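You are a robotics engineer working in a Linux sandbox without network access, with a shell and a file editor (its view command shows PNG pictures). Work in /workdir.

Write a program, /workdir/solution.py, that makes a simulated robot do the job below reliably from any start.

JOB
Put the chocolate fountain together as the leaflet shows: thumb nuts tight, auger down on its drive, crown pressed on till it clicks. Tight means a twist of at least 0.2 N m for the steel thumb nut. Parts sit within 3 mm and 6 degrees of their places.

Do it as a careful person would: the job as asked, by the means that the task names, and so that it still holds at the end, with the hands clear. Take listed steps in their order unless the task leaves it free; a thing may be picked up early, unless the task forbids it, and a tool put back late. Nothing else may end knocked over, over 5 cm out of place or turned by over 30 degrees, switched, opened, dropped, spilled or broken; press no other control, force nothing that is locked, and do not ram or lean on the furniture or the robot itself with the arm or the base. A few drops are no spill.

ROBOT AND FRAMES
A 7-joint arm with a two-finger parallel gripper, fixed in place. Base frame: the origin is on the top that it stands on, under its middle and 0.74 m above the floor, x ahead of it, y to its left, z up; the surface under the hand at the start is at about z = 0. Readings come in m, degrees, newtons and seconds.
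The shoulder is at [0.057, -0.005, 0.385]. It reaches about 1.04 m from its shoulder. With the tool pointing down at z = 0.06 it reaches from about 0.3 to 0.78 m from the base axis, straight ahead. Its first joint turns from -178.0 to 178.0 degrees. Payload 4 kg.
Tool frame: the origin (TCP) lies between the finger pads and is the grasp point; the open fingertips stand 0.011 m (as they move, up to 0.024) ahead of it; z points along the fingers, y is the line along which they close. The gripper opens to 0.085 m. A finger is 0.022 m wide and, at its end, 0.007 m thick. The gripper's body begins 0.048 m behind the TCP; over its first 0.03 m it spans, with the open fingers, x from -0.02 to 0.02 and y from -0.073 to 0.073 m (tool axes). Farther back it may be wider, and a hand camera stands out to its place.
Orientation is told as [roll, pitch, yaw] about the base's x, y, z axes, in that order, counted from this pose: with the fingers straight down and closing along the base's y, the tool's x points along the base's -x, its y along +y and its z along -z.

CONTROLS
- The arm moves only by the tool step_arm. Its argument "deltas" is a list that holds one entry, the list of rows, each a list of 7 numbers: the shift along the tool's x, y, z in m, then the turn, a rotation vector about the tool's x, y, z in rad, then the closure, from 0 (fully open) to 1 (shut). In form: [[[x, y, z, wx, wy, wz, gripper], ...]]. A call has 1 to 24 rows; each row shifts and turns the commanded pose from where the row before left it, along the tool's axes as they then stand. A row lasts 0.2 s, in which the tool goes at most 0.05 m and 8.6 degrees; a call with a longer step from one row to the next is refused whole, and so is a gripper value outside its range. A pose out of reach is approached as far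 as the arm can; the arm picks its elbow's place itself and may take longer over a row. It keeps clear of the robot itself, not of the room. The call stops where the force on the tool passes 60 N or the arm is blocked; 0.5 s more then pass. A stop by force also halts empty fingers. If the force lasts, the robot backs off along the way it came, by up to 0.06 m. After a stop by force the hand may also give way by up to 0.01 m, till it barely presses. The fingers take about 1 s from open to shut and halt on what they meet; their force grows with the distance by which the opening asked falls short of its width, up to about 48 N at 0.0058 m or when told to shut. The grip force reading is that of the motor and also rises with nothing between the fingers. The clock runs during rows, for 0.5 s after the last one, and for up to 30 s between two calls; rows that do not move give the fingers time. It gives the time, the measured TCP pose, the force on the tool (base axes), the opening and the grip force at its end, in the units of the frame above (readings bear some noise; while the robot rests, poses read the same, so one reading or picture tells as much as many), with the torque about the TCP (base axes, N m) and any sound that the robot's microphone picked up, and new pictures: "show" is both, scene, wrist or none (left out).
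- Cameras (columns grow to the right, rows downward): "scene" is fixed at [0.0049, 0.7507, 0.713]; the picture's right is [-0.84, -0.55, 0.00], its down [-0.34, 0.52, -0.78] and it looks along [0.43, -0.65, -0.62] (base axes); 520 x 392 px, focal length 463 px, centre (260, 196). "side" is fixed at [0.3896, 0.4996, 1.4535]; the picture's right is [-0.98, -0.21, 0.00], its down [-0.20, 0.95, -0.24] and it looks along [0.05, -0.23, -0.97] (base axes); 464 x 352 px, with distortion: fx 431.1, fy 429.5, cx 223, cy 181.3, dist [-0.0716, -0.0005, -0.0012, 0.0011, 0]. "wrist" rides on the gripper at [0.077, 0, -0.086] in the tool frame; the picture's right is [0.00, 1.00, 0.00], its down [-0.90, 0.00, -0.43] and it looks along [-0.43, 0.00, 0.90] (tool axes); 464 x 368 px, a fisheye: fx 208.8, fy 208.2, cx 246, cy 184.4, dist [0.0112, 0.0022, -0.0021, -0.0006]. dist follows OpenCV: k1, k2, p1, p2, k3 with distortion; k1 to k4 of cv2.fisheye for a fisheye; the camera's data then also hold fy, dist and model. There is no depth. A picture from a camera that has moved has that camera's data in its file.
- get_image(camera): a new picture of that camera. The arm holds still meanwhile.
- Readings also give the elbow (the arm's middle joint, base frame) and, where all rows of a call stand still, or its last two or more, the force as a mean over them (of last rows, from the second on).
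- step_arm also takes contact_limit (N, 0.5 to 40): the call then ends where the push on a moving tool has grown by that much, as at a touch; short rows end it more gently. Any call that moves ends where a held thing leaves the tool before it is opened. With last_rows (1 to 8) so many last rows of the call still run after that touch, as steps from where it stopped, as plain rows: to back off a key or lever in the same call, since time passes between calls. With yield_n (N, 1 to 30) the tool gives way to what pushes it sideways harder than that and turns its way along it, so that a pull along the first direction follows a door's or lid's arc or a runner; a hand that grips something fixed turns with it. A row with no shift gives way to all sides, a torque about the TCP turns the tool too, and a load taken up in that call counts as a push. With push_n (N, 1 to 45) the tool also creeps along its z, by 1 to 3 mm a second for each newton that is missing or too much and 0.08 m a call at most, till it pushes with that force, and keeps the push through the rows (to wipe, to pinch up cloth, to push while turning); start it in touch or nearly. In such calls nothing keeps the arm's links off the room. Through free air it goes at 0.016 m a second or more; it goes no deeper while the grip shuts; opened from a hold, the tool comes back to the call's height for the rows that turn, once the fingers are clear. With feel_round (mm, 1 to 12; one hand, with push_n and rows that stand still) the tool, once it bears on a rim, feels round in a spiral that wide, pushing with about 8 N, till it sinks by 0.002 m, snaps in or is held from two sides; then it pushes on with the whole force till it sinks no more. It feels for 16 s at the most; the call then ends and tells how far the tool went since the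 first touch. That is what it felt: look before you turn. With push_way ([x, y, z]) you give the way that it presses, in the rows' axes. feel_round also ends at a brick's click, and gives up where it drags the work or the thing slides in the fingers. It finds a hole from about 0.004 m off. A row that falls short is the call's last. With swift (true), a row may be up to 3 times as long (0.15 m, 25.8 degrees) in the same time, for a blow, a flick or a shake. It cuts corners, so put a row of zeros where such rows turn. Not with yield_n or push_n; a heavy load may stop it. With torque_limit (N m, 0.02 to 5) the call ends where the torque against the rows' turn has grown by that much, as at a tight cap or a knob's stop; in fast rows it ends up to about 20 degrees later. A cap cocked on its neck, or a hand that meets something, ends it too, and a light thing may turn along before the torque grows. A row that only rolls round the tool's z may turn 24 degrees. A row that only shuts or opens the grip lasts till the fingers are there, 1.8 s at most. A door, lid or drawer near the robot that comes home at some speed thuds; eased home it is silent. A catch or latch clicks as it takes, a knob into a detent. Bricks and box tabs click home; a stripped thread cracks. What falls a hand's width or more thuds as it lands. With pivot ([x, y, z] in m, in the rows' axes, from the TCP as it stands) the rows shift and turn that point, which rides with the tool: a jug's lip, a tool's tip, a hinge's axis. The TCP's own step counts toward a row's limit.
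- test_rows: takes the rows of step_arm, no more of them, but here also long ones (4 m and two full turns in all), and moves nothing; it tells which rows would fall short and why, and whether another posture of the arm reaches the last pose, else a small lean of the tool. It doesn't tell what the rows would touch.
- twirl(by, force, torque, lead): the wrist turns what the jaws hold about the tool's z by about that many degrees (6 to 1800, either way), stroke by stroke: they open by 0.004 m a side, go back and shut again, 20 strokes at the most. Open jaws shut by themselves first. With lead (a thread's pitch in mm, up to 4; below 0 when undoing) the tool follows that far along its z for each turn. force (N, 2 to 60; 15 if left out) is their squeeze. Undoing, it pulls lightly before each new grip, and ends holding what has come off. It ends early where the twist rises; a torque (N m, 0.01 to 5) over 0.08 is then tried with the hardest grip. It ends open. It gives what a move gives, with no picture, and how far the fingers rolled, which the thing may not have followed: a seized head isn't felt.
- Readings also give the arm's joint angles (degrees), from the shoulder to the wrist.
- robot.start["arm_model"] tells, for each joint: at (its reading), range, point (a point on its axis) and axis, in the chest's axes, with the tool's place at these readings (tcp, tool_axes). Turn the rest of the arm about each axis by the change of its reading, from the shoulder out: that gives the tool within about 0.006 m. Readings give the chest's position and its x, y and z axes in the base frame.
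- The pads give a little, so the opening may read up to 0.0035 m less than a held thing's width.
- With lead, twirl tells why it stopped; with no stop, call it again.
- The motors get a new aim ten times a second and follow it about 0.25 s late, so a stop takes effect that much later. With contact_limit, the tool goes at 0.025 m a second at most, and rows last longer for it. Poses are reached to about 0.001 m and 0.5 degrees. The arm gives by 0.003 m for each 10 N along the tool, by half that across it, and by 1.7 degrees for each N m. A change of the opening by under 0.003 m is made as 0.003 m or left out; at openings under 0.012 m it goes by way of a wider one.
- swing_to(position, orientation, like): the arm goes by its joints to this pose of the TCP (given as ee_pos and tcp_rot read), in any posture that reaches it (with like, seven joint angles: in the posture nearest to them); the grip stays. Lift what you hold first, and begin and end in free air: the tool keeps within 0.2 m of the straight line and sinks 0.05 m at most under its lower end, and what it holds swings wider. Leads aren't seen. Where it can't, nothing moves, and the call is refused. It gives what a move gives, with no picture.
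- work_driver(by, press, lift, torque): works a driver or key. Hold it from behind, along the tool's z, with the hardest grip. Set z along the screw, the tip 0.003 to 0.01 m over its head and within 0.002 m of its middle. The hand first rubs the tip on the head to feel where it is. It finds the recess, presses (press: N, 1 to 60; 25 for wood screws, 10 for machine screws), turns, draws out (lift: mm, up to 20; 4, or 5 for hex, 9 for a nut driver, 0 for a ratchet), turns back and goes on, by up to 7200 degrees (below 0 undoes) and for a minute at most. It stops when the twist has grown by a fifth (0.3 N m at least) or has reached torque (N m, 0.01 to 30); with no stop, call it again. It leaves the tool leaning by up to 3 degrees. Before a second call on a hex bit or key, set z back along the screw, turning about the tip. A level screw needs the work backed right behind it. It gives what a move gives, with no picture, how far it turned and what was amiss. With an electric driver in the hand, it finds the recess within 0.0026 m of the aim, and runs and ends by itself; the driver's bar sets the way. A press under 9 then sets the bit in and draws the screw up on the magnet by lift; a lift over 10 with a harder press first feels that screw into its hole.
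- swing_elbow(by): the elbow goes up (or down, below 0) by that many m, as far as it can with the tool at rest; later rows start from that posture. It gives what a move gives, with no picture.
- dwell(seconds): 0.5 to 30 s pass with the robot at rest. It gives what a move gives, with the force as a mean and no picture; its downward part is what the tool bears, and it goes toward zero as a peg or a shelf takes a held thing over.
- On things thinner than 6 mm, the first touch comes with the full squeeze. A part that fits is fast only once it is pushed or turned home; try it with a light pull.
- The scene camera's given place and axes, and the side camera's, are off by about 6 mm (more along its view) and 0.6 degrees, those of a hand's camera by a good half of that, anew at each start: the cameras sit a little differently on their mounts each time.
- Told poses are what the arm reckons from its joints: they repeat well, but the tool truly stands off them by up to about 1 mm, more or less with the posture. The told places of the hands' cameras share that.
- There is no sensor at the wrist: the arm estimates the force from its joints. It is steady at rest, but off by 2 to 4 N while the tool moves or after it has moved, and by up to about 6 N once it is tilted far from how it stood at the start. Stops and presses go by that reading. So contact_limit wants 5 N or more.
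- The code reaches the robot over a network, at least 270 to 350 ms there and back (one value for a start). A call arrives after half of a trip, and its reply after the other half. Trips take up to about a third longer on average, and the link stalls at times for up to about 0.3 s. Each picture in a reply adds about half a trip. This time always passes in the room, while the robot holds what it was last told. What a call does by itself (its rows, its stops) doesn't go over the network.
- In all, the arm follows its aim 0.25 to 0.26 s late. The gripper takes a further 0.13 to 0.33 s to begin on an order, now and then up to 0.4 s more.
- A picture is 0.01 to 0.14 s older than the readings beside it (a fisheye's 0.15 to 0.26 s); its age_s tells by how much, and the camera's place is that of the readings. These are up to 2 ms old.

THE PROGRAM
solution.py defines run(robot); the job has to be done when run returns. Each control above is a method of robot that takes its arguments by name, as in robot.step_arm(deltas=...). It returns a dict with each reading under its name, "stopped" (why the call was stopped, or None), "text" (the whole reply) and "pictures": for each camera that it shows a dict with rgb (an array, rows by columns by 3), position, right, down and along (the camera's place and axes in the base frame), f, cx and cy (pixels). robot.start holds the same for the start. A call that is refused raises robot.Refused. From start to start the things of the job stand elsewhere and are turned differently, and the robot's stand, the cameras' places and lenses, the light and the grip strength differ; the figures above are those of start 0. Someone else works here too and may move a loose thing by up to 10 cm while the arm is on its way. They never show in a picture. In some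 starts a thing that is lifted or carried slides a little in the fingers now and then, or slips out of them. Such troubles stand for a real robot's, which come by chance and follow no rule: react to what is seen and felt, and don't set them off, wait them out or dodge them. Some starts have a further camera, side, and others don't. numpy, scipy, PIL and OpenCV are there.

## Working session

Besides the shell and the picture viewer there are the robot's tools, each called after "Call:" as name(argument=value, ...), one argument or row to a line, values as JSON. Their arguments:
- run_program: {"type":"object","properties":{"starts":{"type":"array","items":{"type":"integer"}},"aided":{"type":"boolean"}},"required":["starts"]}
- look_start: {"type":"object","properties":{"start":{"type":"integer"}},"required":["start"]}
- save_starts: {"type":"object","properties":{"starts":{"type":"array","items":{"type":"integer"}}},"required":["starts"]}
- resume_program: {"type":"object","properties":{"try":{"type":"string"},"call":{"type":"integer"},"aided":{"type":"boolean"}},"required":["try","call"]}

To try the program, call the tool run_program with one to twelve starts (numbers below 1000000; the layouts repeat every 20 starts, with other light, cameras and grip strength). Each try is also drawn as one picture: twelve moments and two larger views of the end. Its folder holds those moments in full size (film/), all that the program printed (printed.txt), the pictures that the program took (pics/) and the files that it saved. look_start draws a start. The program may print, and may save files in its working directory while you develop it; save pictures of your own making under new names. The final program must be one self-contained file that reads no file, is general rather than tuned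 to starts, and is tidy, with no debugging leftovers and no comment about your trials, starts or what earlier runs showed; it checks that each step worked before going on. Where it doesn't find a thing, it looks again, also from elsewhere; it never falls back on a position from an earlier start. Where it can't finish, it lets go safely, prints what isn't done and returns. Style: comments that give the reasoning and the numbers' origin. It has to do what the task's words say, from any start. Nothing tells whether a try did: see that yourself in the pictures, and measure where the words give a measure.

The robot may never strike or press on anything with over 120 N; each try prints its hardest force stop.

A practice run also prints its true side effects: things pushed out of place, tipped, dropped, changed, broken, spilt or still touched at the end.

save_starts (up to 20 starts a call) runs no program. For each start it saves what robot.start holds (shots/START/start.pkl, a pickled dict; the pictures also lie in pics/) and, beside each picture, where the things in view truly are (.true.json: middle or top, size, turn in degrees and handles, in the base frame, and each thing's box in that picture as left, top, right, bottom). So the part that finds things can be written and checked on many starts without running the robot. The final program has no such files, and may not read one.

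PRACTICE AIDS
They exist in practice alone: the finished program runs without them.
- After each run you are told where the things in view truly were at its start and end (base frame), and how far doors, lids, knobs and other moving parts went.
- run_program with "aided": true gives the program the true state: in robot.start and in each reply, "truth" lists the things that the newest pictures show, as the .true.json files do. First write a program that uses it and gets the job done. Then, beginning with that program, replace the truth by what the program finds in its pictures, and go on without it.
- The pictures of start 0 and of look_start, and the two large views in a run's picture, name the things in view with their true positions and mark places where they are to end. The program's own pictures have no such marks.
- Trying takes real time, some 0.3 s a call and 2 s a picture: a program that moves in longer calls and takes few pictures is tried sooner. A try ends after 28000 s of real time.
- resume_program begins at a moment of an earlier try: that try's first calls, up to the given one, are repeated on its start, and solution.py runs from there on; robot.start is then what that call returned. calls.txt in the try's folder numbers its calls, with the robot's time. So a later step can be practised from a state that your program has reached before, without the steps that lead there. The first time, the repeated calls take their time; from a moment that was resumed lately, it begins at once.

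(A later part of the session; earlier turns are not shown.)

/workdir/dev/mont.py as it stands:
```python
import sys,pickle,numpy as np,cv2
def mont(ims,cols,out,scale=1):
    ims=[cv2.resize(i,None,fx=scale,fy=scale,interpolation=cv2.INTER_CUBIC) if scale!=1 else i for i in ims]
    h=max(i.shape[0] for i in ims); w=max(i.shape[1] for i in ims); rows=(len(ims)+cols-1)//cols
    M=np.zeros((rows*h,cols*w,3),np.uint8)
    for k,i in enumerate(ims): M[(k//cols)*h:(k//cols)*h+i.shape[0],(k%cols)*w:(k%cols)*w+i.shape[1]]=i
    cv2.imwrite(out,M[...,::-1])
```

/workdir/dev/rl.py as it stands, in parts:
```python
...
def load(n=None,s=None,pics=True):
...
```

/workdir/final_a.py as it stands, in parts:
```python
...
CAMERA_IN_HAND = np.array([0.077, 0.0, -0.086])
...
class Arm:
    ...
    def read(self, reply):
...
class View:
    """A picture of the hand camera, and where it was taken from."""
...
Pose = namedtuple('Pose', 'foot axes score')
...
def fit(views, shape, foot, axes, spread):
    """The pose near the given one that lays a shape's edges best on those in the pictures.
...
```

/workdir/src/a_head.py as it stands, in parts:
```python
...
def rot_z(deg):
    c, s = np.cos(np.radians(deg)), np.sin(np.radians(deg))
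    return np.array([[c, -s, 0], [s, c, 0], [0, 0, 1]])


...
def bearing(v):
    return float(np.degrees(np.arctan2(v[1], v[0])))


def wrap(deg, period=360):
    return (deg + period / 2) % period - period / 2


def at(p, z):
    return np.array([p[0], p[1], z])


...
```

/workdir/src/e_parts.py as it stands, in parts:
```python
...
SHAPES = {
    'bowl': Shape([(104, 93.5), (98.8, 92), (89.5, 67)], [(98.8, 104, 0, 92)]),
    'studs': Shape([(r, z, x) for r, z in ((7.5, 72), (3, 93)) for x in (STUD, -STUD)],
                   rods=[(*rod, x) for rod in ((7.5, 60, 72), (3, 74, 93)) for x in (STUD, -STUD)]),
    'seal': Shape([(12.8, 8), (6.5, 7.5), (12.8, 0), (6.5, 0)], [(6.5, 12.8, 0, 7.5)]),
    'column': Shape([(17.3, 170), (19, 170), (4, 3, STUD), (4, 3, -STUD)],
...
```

```bash
cd /workdir && cat src/f_bench.py
```

```text
# ---------------------------------------------------------------------------- finding things

def view_pose(target, distance, side, lean):
    """The hand's pose that has the target in the picture's upper half, clear of the fingers."""
    axes = hand_axes(side, lean)
    sight = axes @ rot_y(-17.5) @ UP        # 8 degrees above the camera's axis
    return target - distance * sight - axes @ CAMERA_IN_HAND, axes


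def likeliest(shape, views, poses):
    """The pose that close pictures bear out best, or None if they bear out none.

    A rim or the board's edge scores as well as a fallen part, but only along its own direction:
    across it the match is about 0, and a part's 0.12 or more.  A long part has too few such edges.
    """
    poses = [(pose, 1 if shape.long else weakest_match(views, shape, pose))
             for pose in poses if pose.score > 0.25]
    poses = [(pose.score + 0.4 * weakest, pose._replace(score=min(pose.score, weakest + 0.15)))
             for pose, weakest in poses if weakest > 0.1]
    DBG('likeliest',[(int(tilt_of(p)),round(m,2),round(p.score,2)) for m,p in sorted(poses,key=lambda x:-x[0])[:5]])
    return max(poses, key=lambda rated: rated[0])[1] if poses else None


class Bench:
    """Where the things are, as far as the hand camera has told."""

    def __init__(self, arm):
        self.arm, self.room = arm, arm.room
        self.mount = np.zeros(6)
        self.things = {}
        self.board = None
        self.high_views = []
        self.first = {}         # the things as the survey found them
        self.trails = {}        # where a part was missed, then each place where it seemed to lie

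    def look(self):
        picture = self.arm.robot.get_image(camera='wrist')['pictures']['wrist']
        return View(picture, self.arm, self.mount)

    def look_at(self, target, distance, turn=0, lean=-10, aside=0.0, unlike=None):
        """A picture of a place, as near to the wanted viewpoint as the arm gets.

        turn: where the camera is to be, counted from the robot's side of the target.
        aside: how far the target is to lie off the picture's middle.
        unlike: a view that this one should not repeat.
        """
        options, hand = [], self.arm.balls()
        for more, swerve, tip in itertools.product(
                (0, 0.04, 0.1, 0.18), (0, 20, -20, 45, -45, 90, -90), (0, -12, 12, -25, 25)):
            side = bearing(-target) + turn + swerve
            pose = view_pose(target + aside * heading(side + 90), distance + more, side, lean + tip)
            cost = 1500 * more + 3 * abs(swerve) + 2 * abs(tip)
            if unlike and apart(pose[0] + pose[1] @ CAMERA_IN_HAND, unlike.origin) < distance / 2:
                cost += 500
            if self.room.clearance(placed(hand, *pose)) > 0.026:
                options.append((cost, [pose], None))
        self.arm.go_to_best(options)
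        return self.look()

    def look_aside(self):
        """A picture from 5 cm to the side, and as much higher as the hand needs to get there."""
        (p, axes), hand = self.arm.aim, self.arm.balls()
        poses = [(p + rise * UP + aside * axes[:, 1], axes)
                 for rise in (0.03, 0.06, 0.1, 0.15) for aside in (0.05, -0.05)]
        self.arm.go_to_best([(50 * rank, [pose], None) for rank, pose in enumerate(poses)
                             if self.room.clearance(placed(hand, *pose)) > 0.026])
        return self.look()

    def note(self, name, pose):
        self.things[name] = pose
        x, y, z = pose.foot
        if tilt_of(pose) < 8:
            rings = [(x, y, inner, outer, z + bottom, z + top)
                     for inner, outer, bottom, top in SHAPES[kind(name)].body]
            rings += [(*(pose.foot + s * pose.axes[:, 0])[:2], 0, 0.015, z, z + 0.003)
                      for s in (-0.055, -0.032, 0.032, 0.055) if name == 'column']
        else:
            rings = [(x, y, 0, r, z - r, z + r)
                     for x, y, z, r in placed(body_balls(name), pose.foot, pose.axes)]
        self.room.rings[name] = rings

    def forget(self, name):
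        self.things.pop(name, None)
        self.room.rings.pop(name, None)

    def note_board(self, view):
        self.board = green_board(view) or self.board
        if self.board:
            self.room.blocks['board'] = block(*self.board, BOARD_TOP)

    def on_board(self, xy, inset=0.0):
        middle, axes, half = self.board
        return (np.abs((xy[..., :2] - middle[:2]) @ axes[:2, :2]) < half - inset).all(axis=-1)

    def in_board(self, shape, pose):
        """Whether a pose has a shape deeper inside the board than the pictures can be off."""
        edges = pose.foot + shape.edges[:, :3] @ pose.axes.T
        return (self.on_board(edges, 0.01) & (edges[:, 2] < BOARD_TOP - 0.01)).any()

    def ground(self, name, xy):
        """Height of the ground under a part at level places; nan where it cannot be."""
        z = np.where(self.on_board(xy), BOARD_TOP, TRAY_TOP if name in TIERS else 0)
        radius = SHAPES[kind(name)].radius
        z[(xy @ PLATE[:4, :2].T - PLATE[:4, 3]).max(axis=-1) < 0.7 * radius] = np.nan
        for other, pose in self.things.items():
            off = np.linalg.norm(xy - middle_of(other, pose)[:2], axis=-1)
            if other != name:
                z[off < SHAPES[kind(other)].radius + 0.7 * radius] = np.nan
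            if other == 'bowl' and kind(name) in ('seal', 'nut') and self.first:
                z[(off > 0.03) & (off < 0.08)] = BOWL_FLOOR         # where one may have dropped
        return z

    def footings(self, name, tilt):
        """How far below the ground under its middle a part may have its lowest point."""
        if name == 'auger' and not tilt:            # it is kept in a hole in the board
            return (0.016, 0) if self.first else (0.016,)
        # What leans may have its lower end on the table, beside the board.
        return (0, BOARD_TOP) if leans(name, tilt) else (0,)

    def sightings(self, name, views, centre, reach, tilt):
        """The poses at about a tilt, round a place, in which a thing fits the pictures best."""
        shape = SHAPES['lying column' if name == 'column' and tilt else kind(name)]
        any_turn = name == 'column' and not tilt
        guesses = [guess for drop in self.footings(name, tilt)
                   for guess in search(views, SHAPES['tube'] if any_turn else shape, centre, reach,
                                       lambda xy: self.ground(name, xy) - drop, tilt)]
        guesses = [guess for guess in guesses if guess.foot[2] > shape.foot_height(tilt) - 0.001]
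        guesses.sort(key=lambda pose: -pose.score)
        for guess in guesses[:3 if leans(name, tilt) else 16 if tilt % 180 else 8]:
            axes = best_turn(views, shape, guess.foot) if any_turn else guess.axes
            pose = fit(views, shape, guess.foot, axes, leeway(name, guess, 2.5))
            if leans(name, tilt) and self.in_board(shape, pose):
                continue
            if right_colour(name, views, pose):
                # A pose that is free to turn every way finds more edges by chance.
                yield pose._replace(score=pose.score * (0.87 if leans(name, tilt) else 1))

    def best_sighting(self, name, views, centre, reach):
        """The pose of a standing thing round a place, or None if it is not there."""
        return max((pose for pose in self.sightings(name, views, centre, reach, 0)
                    if pose.score > SURE[kind(name)]), key=lambda pose: pose.score, default=None)

    def find(self, name, views, centre, reach):
        """Look for a standing thing round a place and note it; true if it is there."""
        if pose := self.best_sighting(name, views, centre, reach):
            self.note(name, pose)
        return bool(pose)

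    def calibrate(self, views, names, spread):
        """Find the camera's mount and the joints' offsets from small parts seen from many sides."""
        sightings = []
        marks = np.array([self.things[name].foot + 0.012 * UP for name in names])
        for view, (index, name) in itertools.product(views, enumerate(names)):
            pose = fit([view], SHAPES[kind(name)], self.things[name].foot, UPRIGHT,
                       (spread, spread, 0, 0, 0, 0))
            if pose.score > SURE[kind(name)]:
                sightings.append((view, index, view.pixels(pose.foot + 0.012 * UP)))

        # The mount is told to be good to 4 mm and 0.35 degrees, and the tool to 1 mm, which
        # makes some 0.05 degrees a joint.  The parts may be anywhere.
        likely = np.repeat([0.004, np.radians(0.35), 0.05, 0.05], [3, 3, 7, 2 * len(marks)])

        def misses(x):
            for view in views:
                view.correct(x[:6], x[6:13])
            moved = marks + np.c_[x[13:].reshape(-1, 2), np.zeros(len(marks))]
            pixels = np.ravel([view.pixels(moved[index]) - uv for view, index, uv in sightings])
            return np.r_[pixels / 0.25, x / likely]         # sightings scatter by 0.25 pixels

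        start = np.r_[self.mount, self.arm.offsets, np.zeros(2 * len(marks))]
        x = least_squares(misses, start, loss='soft_l1', x_scale=likely).x
        misses(x)
        self.mount = x[:6]
        self.arm.set_offsets(x[6:13])
        for name, shift in zip(names, x[13:].reshape(-1, 2)):
            self.note(name, self.things[name]._replace(foot=self.things[name].foot + at(shift, 0)))

    def note_leaflet(self, points):
        """Mark whatever stands high and is none of the fountain's parts: that is the leaflet."""
        points = points[(points[:, 2] > 0.04) & (points[:, 2] < 0.32) & ~self.on_board(points)
                        & (np.hypot(points[:, 0], points[:, 1]) > 0.22)]
        for name, pose in self.things.items():
            off = np.linalg.norm(points[:, :2] - pose.foot[:2], axis=1)
            points = points[off > SHAPES[kind(name)].radius + 0.04]
        company = (np.linalg.norm(points[:, None] - points, axis=2) < 0.04).sum(axis=1)
        posts = {tuple(p[:2] // 0.03): p for p in sorted(points[company > 4], key=lambda p: p[2])}
        self.room.rings['leaflet'] = [(x, y, 0, 0.03, 0, z + 0.02) for x, y, z in posts.values()]

    def survey(self):
        """Find everything from above, where the hand cannot meet anything."""
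        arm = self.arm
        self.room.blocks['unknown'] = np.array([[*UP, TALLEST]])
        arm.shift(max(0.42 - arm.p[2], 0.01) * UP)
        # The stand may face the table or look along it to the right: either way, half left is free.
        views = []
        for direction in (45, 20, 70):
            views.append(self.look_at(0.5 * heading(direction), 0.6, lean=-5))
            self.note_board(views[-1])
            if self.board and self.find('bowl', views[-1:], self.board[0], 0.6):
                break
        else:
            raise Trouble('the base and the board of parts are not in sight')
        views.append(self.look_at(self.board[0], 0.42))
        self.note_board(views[-1])
        middle, bowl = self.board[0], self.things['bowl'].foot
        views.append(self.look_at(middle, 0.42, turn=-100))
        # These are plain enough to be found in one picture, before the camera is calibrated.
        marks = [name for name in ('seal', 'sleeve 1', 'sleeve 2')
                 if any(self.find(name, [view], middle, 0.22) for view in views[-2:])]
        if not marks:
            raise Trouble('no part is to be made out on the board')
        # The tiers and the leaflet lie beyond the base: two pairs of pictures look that way.
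        back, beyond = heading(bearing(middle - bowl)), []
        for ahead, lean in ((0.2, 0), (0.45, 20)):
            target = bowl - ahead * back
            beyond.append(self.look_at(target, 0.62, wrap(bearing(back) - bearing(-target)), lean))
            arm.shift(0.035 * back)
            beyond.append(self.look())
        self.calibrate(views + beyond[:2], marks, 4)
        for name in SMALL_PARTS:
            if name not in self.things:
                self.find(name, views[-2:], middle, 0.22)
        for name in TIERS:
            self.find(name, beyond[::2], bowl - 0.3 * back, 0.33)
        points = np.vstack([printed_points(*beyond[:2]), printed_points(*beyond[2:])])
        self.note_leaflet(points)
        # The things lie in a row along the wall that is behind the robot, 0.21 from its middle.
        row = np.mean([bowl] + [self.things[name].foot for name in TIERS if name in self.things], 0)
        inward = heading(bearing(row - middle) + 90)
        self.room.blocks['wall'] = np.array([[*inward * np.sign(inward @ middle), -0.16]])
        del self.room.blocks['unknown']
        # The tallest first: while the hand keeps above that one, it is above the others too.
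        for name in sorted(SMALL_PARTS + TIERS, key=lambda name: -SHAPES[kind(name)].height):
            if name not in self.things:
                self.find_again(name, bowl - 0.3 * back if name in TIERS else middle)
                self.note_leaflet(points)
        self.high_views, self.first = views, dict(self.things)

    def look_closely(self):
        """Calibrate the camera from near by."""
        names = [name for name, pose in self.things.items()
                 if kind(name) in ('seal', 'sleeve', 'nut') and stands(pose)]
        middle = np.mean([self.things[name].foot for name in names], axis=0) + 0.012 * UP
        # Opposite sides tell the camera's sideways offset; shifts tell its distance and roll.
        views = [self.look_at(middle, 0.21, turn, lean, aside) for turn, lean, aside in
                 ((-80, 10, 0.09), (-80, 10, -0.09), (80, -15, -0.09), (80, -15, 0.09))]
        self.calibrate(self.high_views + views, names, 2)

    def measure_base(self, shown):
        """Measure the base from opposite sides, so that errors of the camera's mount cancel.

        shown: what tells its turn, the bare 'studs' or the 'column'; None if that is hidden.
        """
        shape = SHAPES['bowl']
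        for _ in range(2):
            old = self.things['bowl']
            views = [self.look_at(at(old.foot, 0.075), 0.2 if shown == 'studs' else 0.3, turn, -17)
                     for turn in (70, -70)]
            guesses = [old] + search(views, shape, old.foot, 0.03, lambda xy: 0, 0)[:4]
            seen = [max((fit([view], shape, guess.foot, UPRIGHT, (2, 2, 0, 0, 0, 0))
                         for guess in guesses), key=lambda pose: pose.score) for view in views]
            DBG('base views',fm(1000*(seen[0].foot-seen[1].foot)[:2]),'%.2f %.2f'%(seen[0].score,seen[1].score))
            # The mount's error puts them up to 4 mm apart; with more, the worse one is false.
            best = max(seen, key=lambda pose: pose.score)
            foot = np.mean([pose.foot for pose in seen if apart(pose.foot, best.foot) < 0.006], 0)
            if best.score > SURE['bowl']:
                break
            self.find_again('bowl', old.foot)
        else:
            raise Trouble('the base cannot be measured')
        turn = 0
        if shown:
            shape, place = SHAPES[shown], at(foot, 0 if shown == 'studs' else 0.072)
            axes = fit(views, shape, place, best_turn(views, shape, place),
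                       (0.3, 0.3, 0, 0, 0, 2)).axes
            turn = wrap(bearing(axes[:, 0]) - bearing(old.axes[:, 0]), 180)     # studs keep order
        DBG('base moved',fm(1000*(foot-old.foot)[:2]),'turn %.1f'%turn,'at',fm(1000*foot[:2]),'%.1f'%bearing((rot_z(turn) @ old.axes)[:,0]))
        self.note('bowl', Pose(foot, rot_z(turn) @ old.axes, best.score))

    def still_there(self, name, view):
        """Measure a resting part afresh in a close picture; false if it is not as it was noted."""
        old, shape = self.things[name], SHAPES[kind(name)]
        pose = fit([view], shape, old.foot, old.axes, leeway(name, old, 3))
        DBG('there',name,fm(1000*(pose.foot-old.foot)),'%.2f'%pose.score)
        fallen_nut = kind(name) == 'nut' and not stands(old)    # mirrors the ground: fewer edges
        if pose.score < (0.4 if fallen_nut else 0.7) * SURE[kind(name)]:
            return False
        if kind(name) == 'nut' and stands(old):
            # From afar it looks the same upside down; from near, the wrong end fits a third less.
            other = fit([view], shape, old.foot + shape.height * UP, old.axes @ rot_y(180),
                        leeway(name, old, 3))
            DBG('ends',name,'%.2f %.2f'%(pose.score,other.score))
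            if other.score > 0.85 * pose.score:
                return False
        self.note(name, pose)
        return True

    def likely_spots(self, name, views, near, reach):
        """Where a part may be, by pictures from afar: where its shape fits, and at odd spots."""
        shape = SHAPES[kind(name)]
        seen = sorted((pose for tilt in (rests(name) if shape.long else (0,))
                       for pose in self.sightings(name, views, near, reach, tilt)),
                      key=lambda pose: -pose.score)
        DBG('far',name,[(fm(1000*middle_of(name,p)),int(tilt_of(p)),round(p.score,2)) for p in seen[:3]])
        spots = [middle_of(name, pose) for pose in seen if pose.score > 0.6 * SURE[kind(name)]]
        if not shape.long and name not in TIERS:
            grid = level_grid(near, reach + 2 * shape.radius, 0.002, 0.0)
            ground = self.ground(name, grid[..., :2])
            grid[..., 2] = np.nan_to_num(ground, nan=BOARD_TOP) + min(0.8 * shape.radius, 0.023)
            odd = odd_spots(views, grid, shape.radius)
            peaks = ((odd == maximum_filter(odd, 15)) & (odd > 0.02) & np.isfinite(ground)
                     & (np.abs(grid - near)[..., :2].max(axis=2) < reach))
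            DBG('spots',[(fm(1000*s),'%.2f'%o) for s,o in zip(grid[peaks][np.argsort(-odd[peaks])[:4]],-np.sort(-odd[peaks]))])
            ahead = int(bool(seen) and seen[0].score > SURE[kind(name)])
            spots[ahead:ahead] = grid[peaks][np.argsort(-odd[peaks])[:3]]
        return [spot for index, spot in enumerate(spots)
                if all(apart(spot, other) > 0.015 for other in spots[:index])][:4]

    def identify(self, name, spot):
        """See from two sides, near by, whether a part is at a spot: its pose, or None."""
        shape = SHAPES[kind(name)]
        if name in TIERS:       # their rims show best from above, and a few degrees matter
            distance, lean, step = 0.28, -10, 5
        else:
            distance, lean, step = max(0.16, 1.3 * shape.height), 30, 10 if shape.long else 15
        try:
            view = self.look_at(spot, distance, 45, lean)
            views = [view, self.look_at(spot, distance, -45, lean, unlike=view)]
        except Trouble:         # a spot that the hand cannot get near to is passed over
            return None
        tilts = [tilt for tilt in range(0, MOST_TILT[kind(name)] + 1, step) if leans(name, tilt)]
        reach = 0.04 if shape.long else min(shape.radius + 0.005, 0.03)
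        return likeliest(shape, views, [pose for tilt in (*rests(name), *tilts)
                                        for pose in self.sightings(name, views, spot, reach, tilt)])

    def candidates(self, name, near):
        """Look for a thing round a place, then farther off; yields what each look gives."""
        for distance, reach, turns in ((0.3, 0.14, (0, 70)), (0.45, 0.3, (-70, 30))):
            views = [self.look_at(at(near, 0.02), distance, turn) for turn in turns]
            for other, pose in list(self.things.items()):       # a neighbour may have been moved
                if (self.on_board(pose.foot) and stands(pose) and apart(pose.foot, near) < 0.14
                        and fit(views, SHAPES[kind(other)], pose.foot, pose.axes,
                                leeway(other, pose, 2)).score < 0.7 * SURE[kind(other)]):
                    DBG('neighbour gone',other)
                    self.find(other, views, pose.foot, 0.12)
            if name == 'bowl':
                yield self.best_sighting(name, views, near, reach)
            else:
                for spot in self.likely_spots(name, views, near, reach):
                    yield self.identify(name, spot)

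    def find_again(self, name, near):
        """Find a thing that is not as it was noted, however it stands or lies."""
        self.forget(name)
        near, *doubtful = self.trails.pop(name, [near])     # a false find must not lead astray
        shape, found = SHAPES[kind(name)], []
        # Till it is found, the hand keeps above wherever it may stand.
        top = TALLEST if name == 'bowl' else BOARD_TOP + shape.height
        self.room.rings[name] = [(*near[:2], 0, 0.22, 0, top)]
        for pose in filter(None, self.candidates(name, near)):
            # A tilted part is seen less surely than an upright one.  Unless the find is plain,
            # the search goes on; a far one counts less, and so does one that came to nothing.
            tilt = tilt_of(pose)
            plain = tilt < 20 or (not leans(name, tilt) if shape.long else pose.score > 0.3)
            doubts = sum(apart(middle_of(name, pose), spot) < 0.012 for spot in doubtful)
            found.append((pose.score + 0.1 * plain - 0.08 * doubts - 0.2 * apart(pose.foot, near),
                          pose))
            if plain and not doubts:
                break
        if not found:
            raise Trouble(f'the {kind(name)} is not to be found')
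        self.note(name, max(found, key=lambda rated: rated[0])[1])
        if not stands(self.things[name]):
            self.trails[name] = [near, *doubtful, middle_of(name, self.things[name])]
        DBG('found',name,fm(1000*middle_of(name,self.things[name])),'tilt %.0f'%tilt_of(self.things[name]),'%.2f'%self.things[name].score)
```

```bash
cd /workdir && cat dev/m4.py; grep -c get_image runs/037_start163/calls.txt; ls runs/037_start163/pics/*wrist.png | wc -l; grep get_image runs/037_start163/calls.txt | awk '{print $1}' | tr '\n' ' '; cat runs/037_start163/pics/216_wrist.json; echo; sed -n 1,80p src/b_kin.py
```

```text
import sys,glob,cv2,json,numpy as np; sys.path.insert(0,'/workdir/dev')
from mont import mont
# m4.py dir a b [cols] [crop] [scale]: wrist pictures of a run without log, by call number
d=sys.argv[1]; calls=[int(l.split()[0]) for l in open(d+'/calls.txt') if 'get_image' in l]
P=sorted(glob.glob(d+'/pics/*_wrist.png'),key=lambda f:int(f.split('/')[-1].split('_')[0]))[1:]
print(len(calls),len(P))
c=[int(v) for v in sys.argv[5].split(',')] if len(sys.argv)>5 else [126,90,366,310]; sc=float(sys.argv[6]) if len(sys.argv)>6 else 1.6; ims=[]
for n,f in zip(calls,P):
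    if int(sys.argv[2])<=n<=int(sys.argv[3]):
        im=cv2.resize(cv2.imread(f)[c[1]:c[3],c[0]:c[2],::-1],None,fx=sc,fy=sc,interpolation=cv2.INTER_CUBIC).copy()
        cv2.putText(im,str(n),(4,16),0,0.6,(255,255,0),2); ims.append(im); print(n,f,json.load(open(f[:-3]+'json'))['position'])
mont(ims,int(sys.argv[4]) if len(sys.argv)>4 else 4,'/workdir/v/a.png')
142
143
3 5 7 9 11 13 15 17 19 22 24 26 29 33 36 38 43 45 59 61 64 67 69 74 76 82 84 87 90 92 96 98 110 143 166 168 180 182 194 203 205 211 214 216 223 225 243 246 251 255 258 262 266 271 275 279 282 284 286 288 291 293 298 302 307 310 314 316 319 323 325 327 330 334 340 345 349 351 355 360 363 365 368 373 377 381 388 393 398 402 404 407 411 415 419 424 427 429 432 437 440 442 444 446 449 452 456 460 465 470 477 482 487 491 493 496 500 504 508 513 516 518 520 522 526 530 535 540 547 552 557 561 563 566 570 574 578 583 586 588 591 596 {"position": [0.6287, 0.1488, 0.1611], "right": [0.0314, -0.9995, 0.0015], "down": [-0.701, -0.0209, 0.7129], "along": [-0.7124, -0.0234, -0.7013], "f": 208.8, "cx": 246.0, "cy": 184.4, "fy": 208.2, "dist": [0.0112, 0.0022, -0.0021, -0.0006], "model": "fisheye", "age_s": 0.23}
# ---------------------------------------------------------------------------- the arm's shape

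# Shoulder, link lengths and the links' side offsets: arm_model with all joints turned to zero.
SHOULDER = np.array([0.06, 0.0, 0.3848])
UPPER_ARM, FOREARM, WRIST_TO_TCP = 0.4208, 0.3143, 0.3095
JOINT_LOW = np.array([-175, -126, -175, 2, -175, -117, -175])
JOINT_HIGH = np.array([175, 126, 175, 145, 175, 117, 175])
HALF_TURN = np.diag([-1.0, -1.0, 1.0])
CAMERA_IN_HAND = np.array([0.077, 0.0, -0.086])
WIDEST = 0.085


def forward(q):
    """TCP, tool axes, elbow and wrist at the joint angles q."""
    upper = rot_z(q[0]) @ rot_y(q[1])
    rolled = upper @ rot_z(-q[2])
    elbow = SHOULDER + upper @ [0, -0.0118, UPPER_ARM] + rolled @ [0, 0.0128, 0]
    fore = rolled @ rot_y(q[3])
    wrist = elbow + FOREARM * fore[:, 2]
    axes = fore @ rot_z(-q[4]) @ rot_y(q[5]) @ rot_z(-q[6]) @ HALF_TURN
    return wrist + WRIST_TO_TCP * axes[:, 2], axes, elbow, wrist


def arm_error(q, offsets):
    """What the joints' offsets do to the hand: true point = shift + turn @ told point."""
    (told, told_axes), (true, true_axes) = forward(q)[:2], forward(q + offsets)[:2]
    turn = true_axes @ told_axes.T
    return true - turn @ told, turn


def inverse(p, axes, swivel, flip):
    """Joint angles for a pose (side offsets neglected), or None if it is out of reach.

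    swivel turns the elbow away from its highest place; flip (+-1) is the wrist bend's sign.
    """
    reach = p - WRIST_TO_TCP * axes[:, 2] - SHOULDER
    d = np.linalg.norm(reach)
    bend = (d * d - UPPER_ARM ** 2 - FOREARM ** 2) / (2 * UPPER_ARM * FOREARM)
    if abs(bend) >= 1:
        return None
    u = reach / d
    top = (UP - u * u[2]) / np.hypot(u[0], u[1])
    across = np.array([u[1], -u[0], 0]) / np.hypot(u[0], u[1])
    out = top * np.cos(np.radians(swivel)) + across * np.sin(np.radians(swivel))
    along = (d * d + UPPER_ARM ** 2 - FOREARM ** 2) / (2 * d)
    elbow = along * u + np.sqrt(UPPER_ARM ** 2 - along ** 2) * out
    sign = 1 if elbow[:2] @ reach[:2] > 0 else -1
    q1, q2 = bearing(sign * elbow), sign * np.degrees(np.arccos(elbow[2] / UPPER_ARM))
    upper = rot_z(q1) @ rot_y(q2)
    q3, q4 = -bearing(upper.T @ (reach - elbow)), np.degrees(np.arccos(bend))
    m = (upper @ rot_z(-q3) @ rot_y(q4)).T @ axes @ HALF_TURN
    q6 = flip * np.degrees(np.arccos(np.clip(m[2, 2], -1, 1)))
    return np.array([q1, q2, q3, q4, -bearing(flip * m[:, 2]), q6,
                     -bearing([-flip * m[2, 0], flip * m[2, 1]])])


def follow(q, p, axes):
    """The joint angles next to q that reach a nearby pose, as the arm's own rows find them."""
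    q = np.array(q, float)
    for _ in range(40):
        p0, axes0 = forward(q)[:2]
        error = np.r_[p - p0, 0.3 * turn_of(axes @ axes0.T)]
        size = np.linalg.norm(error)
        if size < 3e-4:
            return q
        columns = []
        for step in np.eye(7) * 0.01:
            p1, axes1 = forward(q + step)[:2]
            m = axes1 @ axes0.T
            columns.append(np.r_[p1 - p0, 0.3 * m[2, 1], 0.3 * m[0, 2], 0.3 * m[1, 0]] / 0.01)
        jac = np.array(columns).T
        change = jac.T @ np.linalg.solve(jac @ jac.T + 1e-8 * np.eye(6),
                                         error * min(1, 0.03 / size))
        q = np.clip(q + change, JOINT_LOW + 1, JOINT_HIGH - 1)
    return None


def joint_margin(q):
    """Degrees to the nearest joint stop; the elbow, which needs fewer, counts thrice."""
    room = np.minimum(q - JOINT_LOW, JOINT_HIGH - q)
```

```bash
cd /workdir && cat > dev/t31.py <<'E'
import sys,glob,json,types,numpy as np,cv2
src=''.join(open(f).read() for f in sorted(glob.glob('/workdir/src/*.py')))
def DBG(*a): print('   ',*a)
def fm(a): return '['+' '.join('%.1f'%x for x in np.ravel(a))+']'
exec(src)
d='runs/037_start163'; calls=[int(l.split()[0]) for l in open(d+'/calls.txt') if 'get_image' in l]
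P=sorted(glob.glob(d+'/pics/*_wrist.png'),key=lambda f:int(f.split('/')[-1].split('_')[0]))[1:]
F=dict(zip(calls,P))
CB=np.array([[0,1,0],[-0.90,0,-0.43],[-0.43,0,0.90]]); CB/=np.linalg.norm(CB,axis=1,keepdims=True)
def view(n,gap=0.026):
    j=json.load(open(F[n][:-3]+'json')); j['rgb']=cv2.imread(F[n])[...,::-1]
    B=np.array([j[k] for k in('right','down','along')]); axes=B.T@CB
    u,_,vt=np.linalg.svd(axes); axes=u@vt
    arm=types.SimpleNamespace(gap=gap,axes=axes,p=np.array(j['position'])-axes@CAMERA_IN_HAND,q=np.array([0,30,0,60,0,60,0.]),offsets=np.zeros(7))
    return View(j,arm,np.zeros(6)),arm
for ref,later in((90,(96,98)),(216,(223,225))):
    print('=====',ref)
    try: v,a=view(ref)
    except KeyError: continue
    print(a.p,fm(a.axes[:,2]))
    guess=at(a.p+0.018*a.axes[:,2],0.02)
    spin=wrap(bearing(a.axes[:,1]),180)
    r=fit([v],SHAPES['nut'],guess,rot_z(spin+90),(3,3,0,0,0,0)); print('ref',fm(1000*(r.foot-guess)),r.score)
    part=Pose((r.foot-a.p)@a.axes,a.axes.T@r.axes,r.score); print('in tool',fm(1000*part.foot))
    for n in later:
        v,a=view(n); old=Pose(a.p+a.axes@part.foot,a.axes@part.axes,part.score)
        print(n,'tcp',fm(1000*a.p),'foot',fm(1000*old.foot))
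        for sp in((0.01,0.01,0.01,0,0,0),(0.5,0.3,3,0.5,0.2,0),(0.7,3,6,1.75,0.5,0)):
            new=fit([v],SHAPES['nut'],old.foot,old.axes,sp); print('   ',sp,fm(1000*(new.foot-old.foot)@old.axes),'%.2f'%new.score)
E
python3 dev/t31.py; python3 dev/m4.py runs/037_start163 211 246 3
```

```text
===== 90
[0.28397504 0.43851846 0.04884078] [-0.1 -0.3 -0.9]
ref [-1.5 -0.8 -0.0] 0.5189404840070835
in tool [3.0 -1.2 29.6]
96 tcp [525.6 141.7 151.8] foot [521.1 147.6 122.9]
    (0.01, 0.01, 0.01, 0, 0, 0) [-0.0 0.0 0.0] 0.40
    (0.5, 0.3, 3, 0.5, 0.2, 0) [-0.2 0.2 -0.3] 0.43
    (0.7, 3, 6, 1.75, 0.5, 0) [-0.3 0.2 -0.3] 0.43
98 tcp [525.9 141.5 130.3] foot [521.4 147.4 101.4]
    (0.01, 0.01, 0.01, 0, 0, 0) [0.0 0.0 -0.0] 0.44
    (0.5, 0.3, 3, 0.5, 0.2, 0) [-0.1 0.3 -0.2] 0.48
    (0.7, 3, 6, 1.75, 0.5, 0) [-0.3 0.4 -0.3] 0.48
===== 216
[0.23373245 0.48904743 0.0484371 ] [-0.3 0.2 -0.9]
ref [-0.9 1.9 -0.0] 0.4997906568739601
in tool [2.2 -1.3 29.4]
223 tcp [441.4 220.9 151.0] foot [446.4 214.5 122.6]
    (0.01, 0.01, 0.01, 0, 0, 0) [0.0 -0.0 0.0] 0.35
    (0.5, 0.3, 3, 0.5, 0.2, 0) [0.5 -0.0 -0.4] 0.36
    (0.7, 3, 6, 1.75, 0.5, 0) [0.8 -0.1 -0.6] 0.37
225 tcp [439.0 224.0 131.7] foot [443.3 218.1 103.1]
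    (0.01, 0.01, 0.01, 0, 0, 0) [-0.0 0.0 -0.0] 0.40
    (0.5, 0.3, 3, 0.5, 0.2, 0) [0.5 0.1 -0.4] 0.42
    (0.7, 3, 6, 1.75, 0.5, 0) [0.4 0.2 -0.3] 0.42
142 142
211 runs/037_start163/pics/250_wrist.png [0.3218, 0.4379, 0.1633]
214 runs/037_start163/pics/254_wrist.png [0.3219, 0.4387, 0.103]
216 runs/037_start163/pics/256_wrist.png [0.322, 0.4387, 0.1032]
223 runs/037_start163/pics/265_wrist.png [0.3672, 0.2906, 0.2054]
225 runs/037_start163/pics/267_wrist.png [0.3661, 0.2927, 0.189]
243 runs/037_start163/pics/287_wrist.png [0.4828, 0.2409, 0.3694]
246 runs/037_start163/pics/290_wrist.png [0.5228, 0.135, 0.3694]
```

```bash
cd /workdir && sed -i 's/rot_z(spin+90)/rot_z(spin)/' dev/t31.py && python3 dev/t31.py
```

```text
===== 90
[0.28397504 0.43851846 0.04884078] [-0.1 -0.3 -0.9]
ref [-1.4 -0.8 -0.0] 0.5048038668617976
in tool [3.0 -1.1 29.6]
96 tcp [525.6 141.7 151.8] foot [521.0 147.5 122.9]
    (0.01, 0.01, 0.01, 0, 0, 0) [-0.0 0.0 -0.0] 0.37
    (0.5, 0.3, 3, 0.5, 0.2, 0) [-0.3 -0.2 -0.3] 0.41
    (0.7, 3, 6, 1.75, 0.5, 0) [-0.3 -2.2 -1.5] 0.43
98 tcp [525.9 141.5 130.3] foot [521.3 147.3 101.4]
    (0.01, 0.01, 0.01, 0, 0, 0) [-0.0 0.0 -0.0] 0.43
    (0.5, 0.3, 3, 0.5, 0.2, 0) [-0.3 -0.1 -0.2] 0.46
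    (0.7, 3, 6, 1.75, 0.5, 0) [-0.3 -1.7 -1.1] 0.48
===== 216
[0.23373245 0.48904743 0.0484371 ] [-0.3 0.2 -0.9]
ref [-0.8 2.1 -0.0] 0.47868837077030063
in tool [2.3 -1.4 29.4]
223 tcp [441.4 220.9 151.0] foot [446.3 214.4 122.6]
    (0.01, 0.01, 0.01, 0, 0, 0) [-0.0 0.0 -0.0] 0.31
    (0.5, 0.3, 3, 0.5, 0.2, 0) [-0.2 0.2 -0.3] 0.33
    (0.7, 3, 6, 1.75, 0.5, 0) [-0.3 3.4 -2.1] 0.37
225 tcp [439.0 224.0 131.7] foot [443.2 218.0 103.1]
    (0.01, 0.01, 0.01, 0, 0, 0) [0.0 -0.0 -0.0] 0.37
    (0.5, 0.3, 3, 0.5, 0.2, 0) [-0.2 0.2 -0.3] 0.38
    (0.7, 3, 6, 1.75, 0.5, 0) [-0.2 2.5 -1.6] 0.41
```

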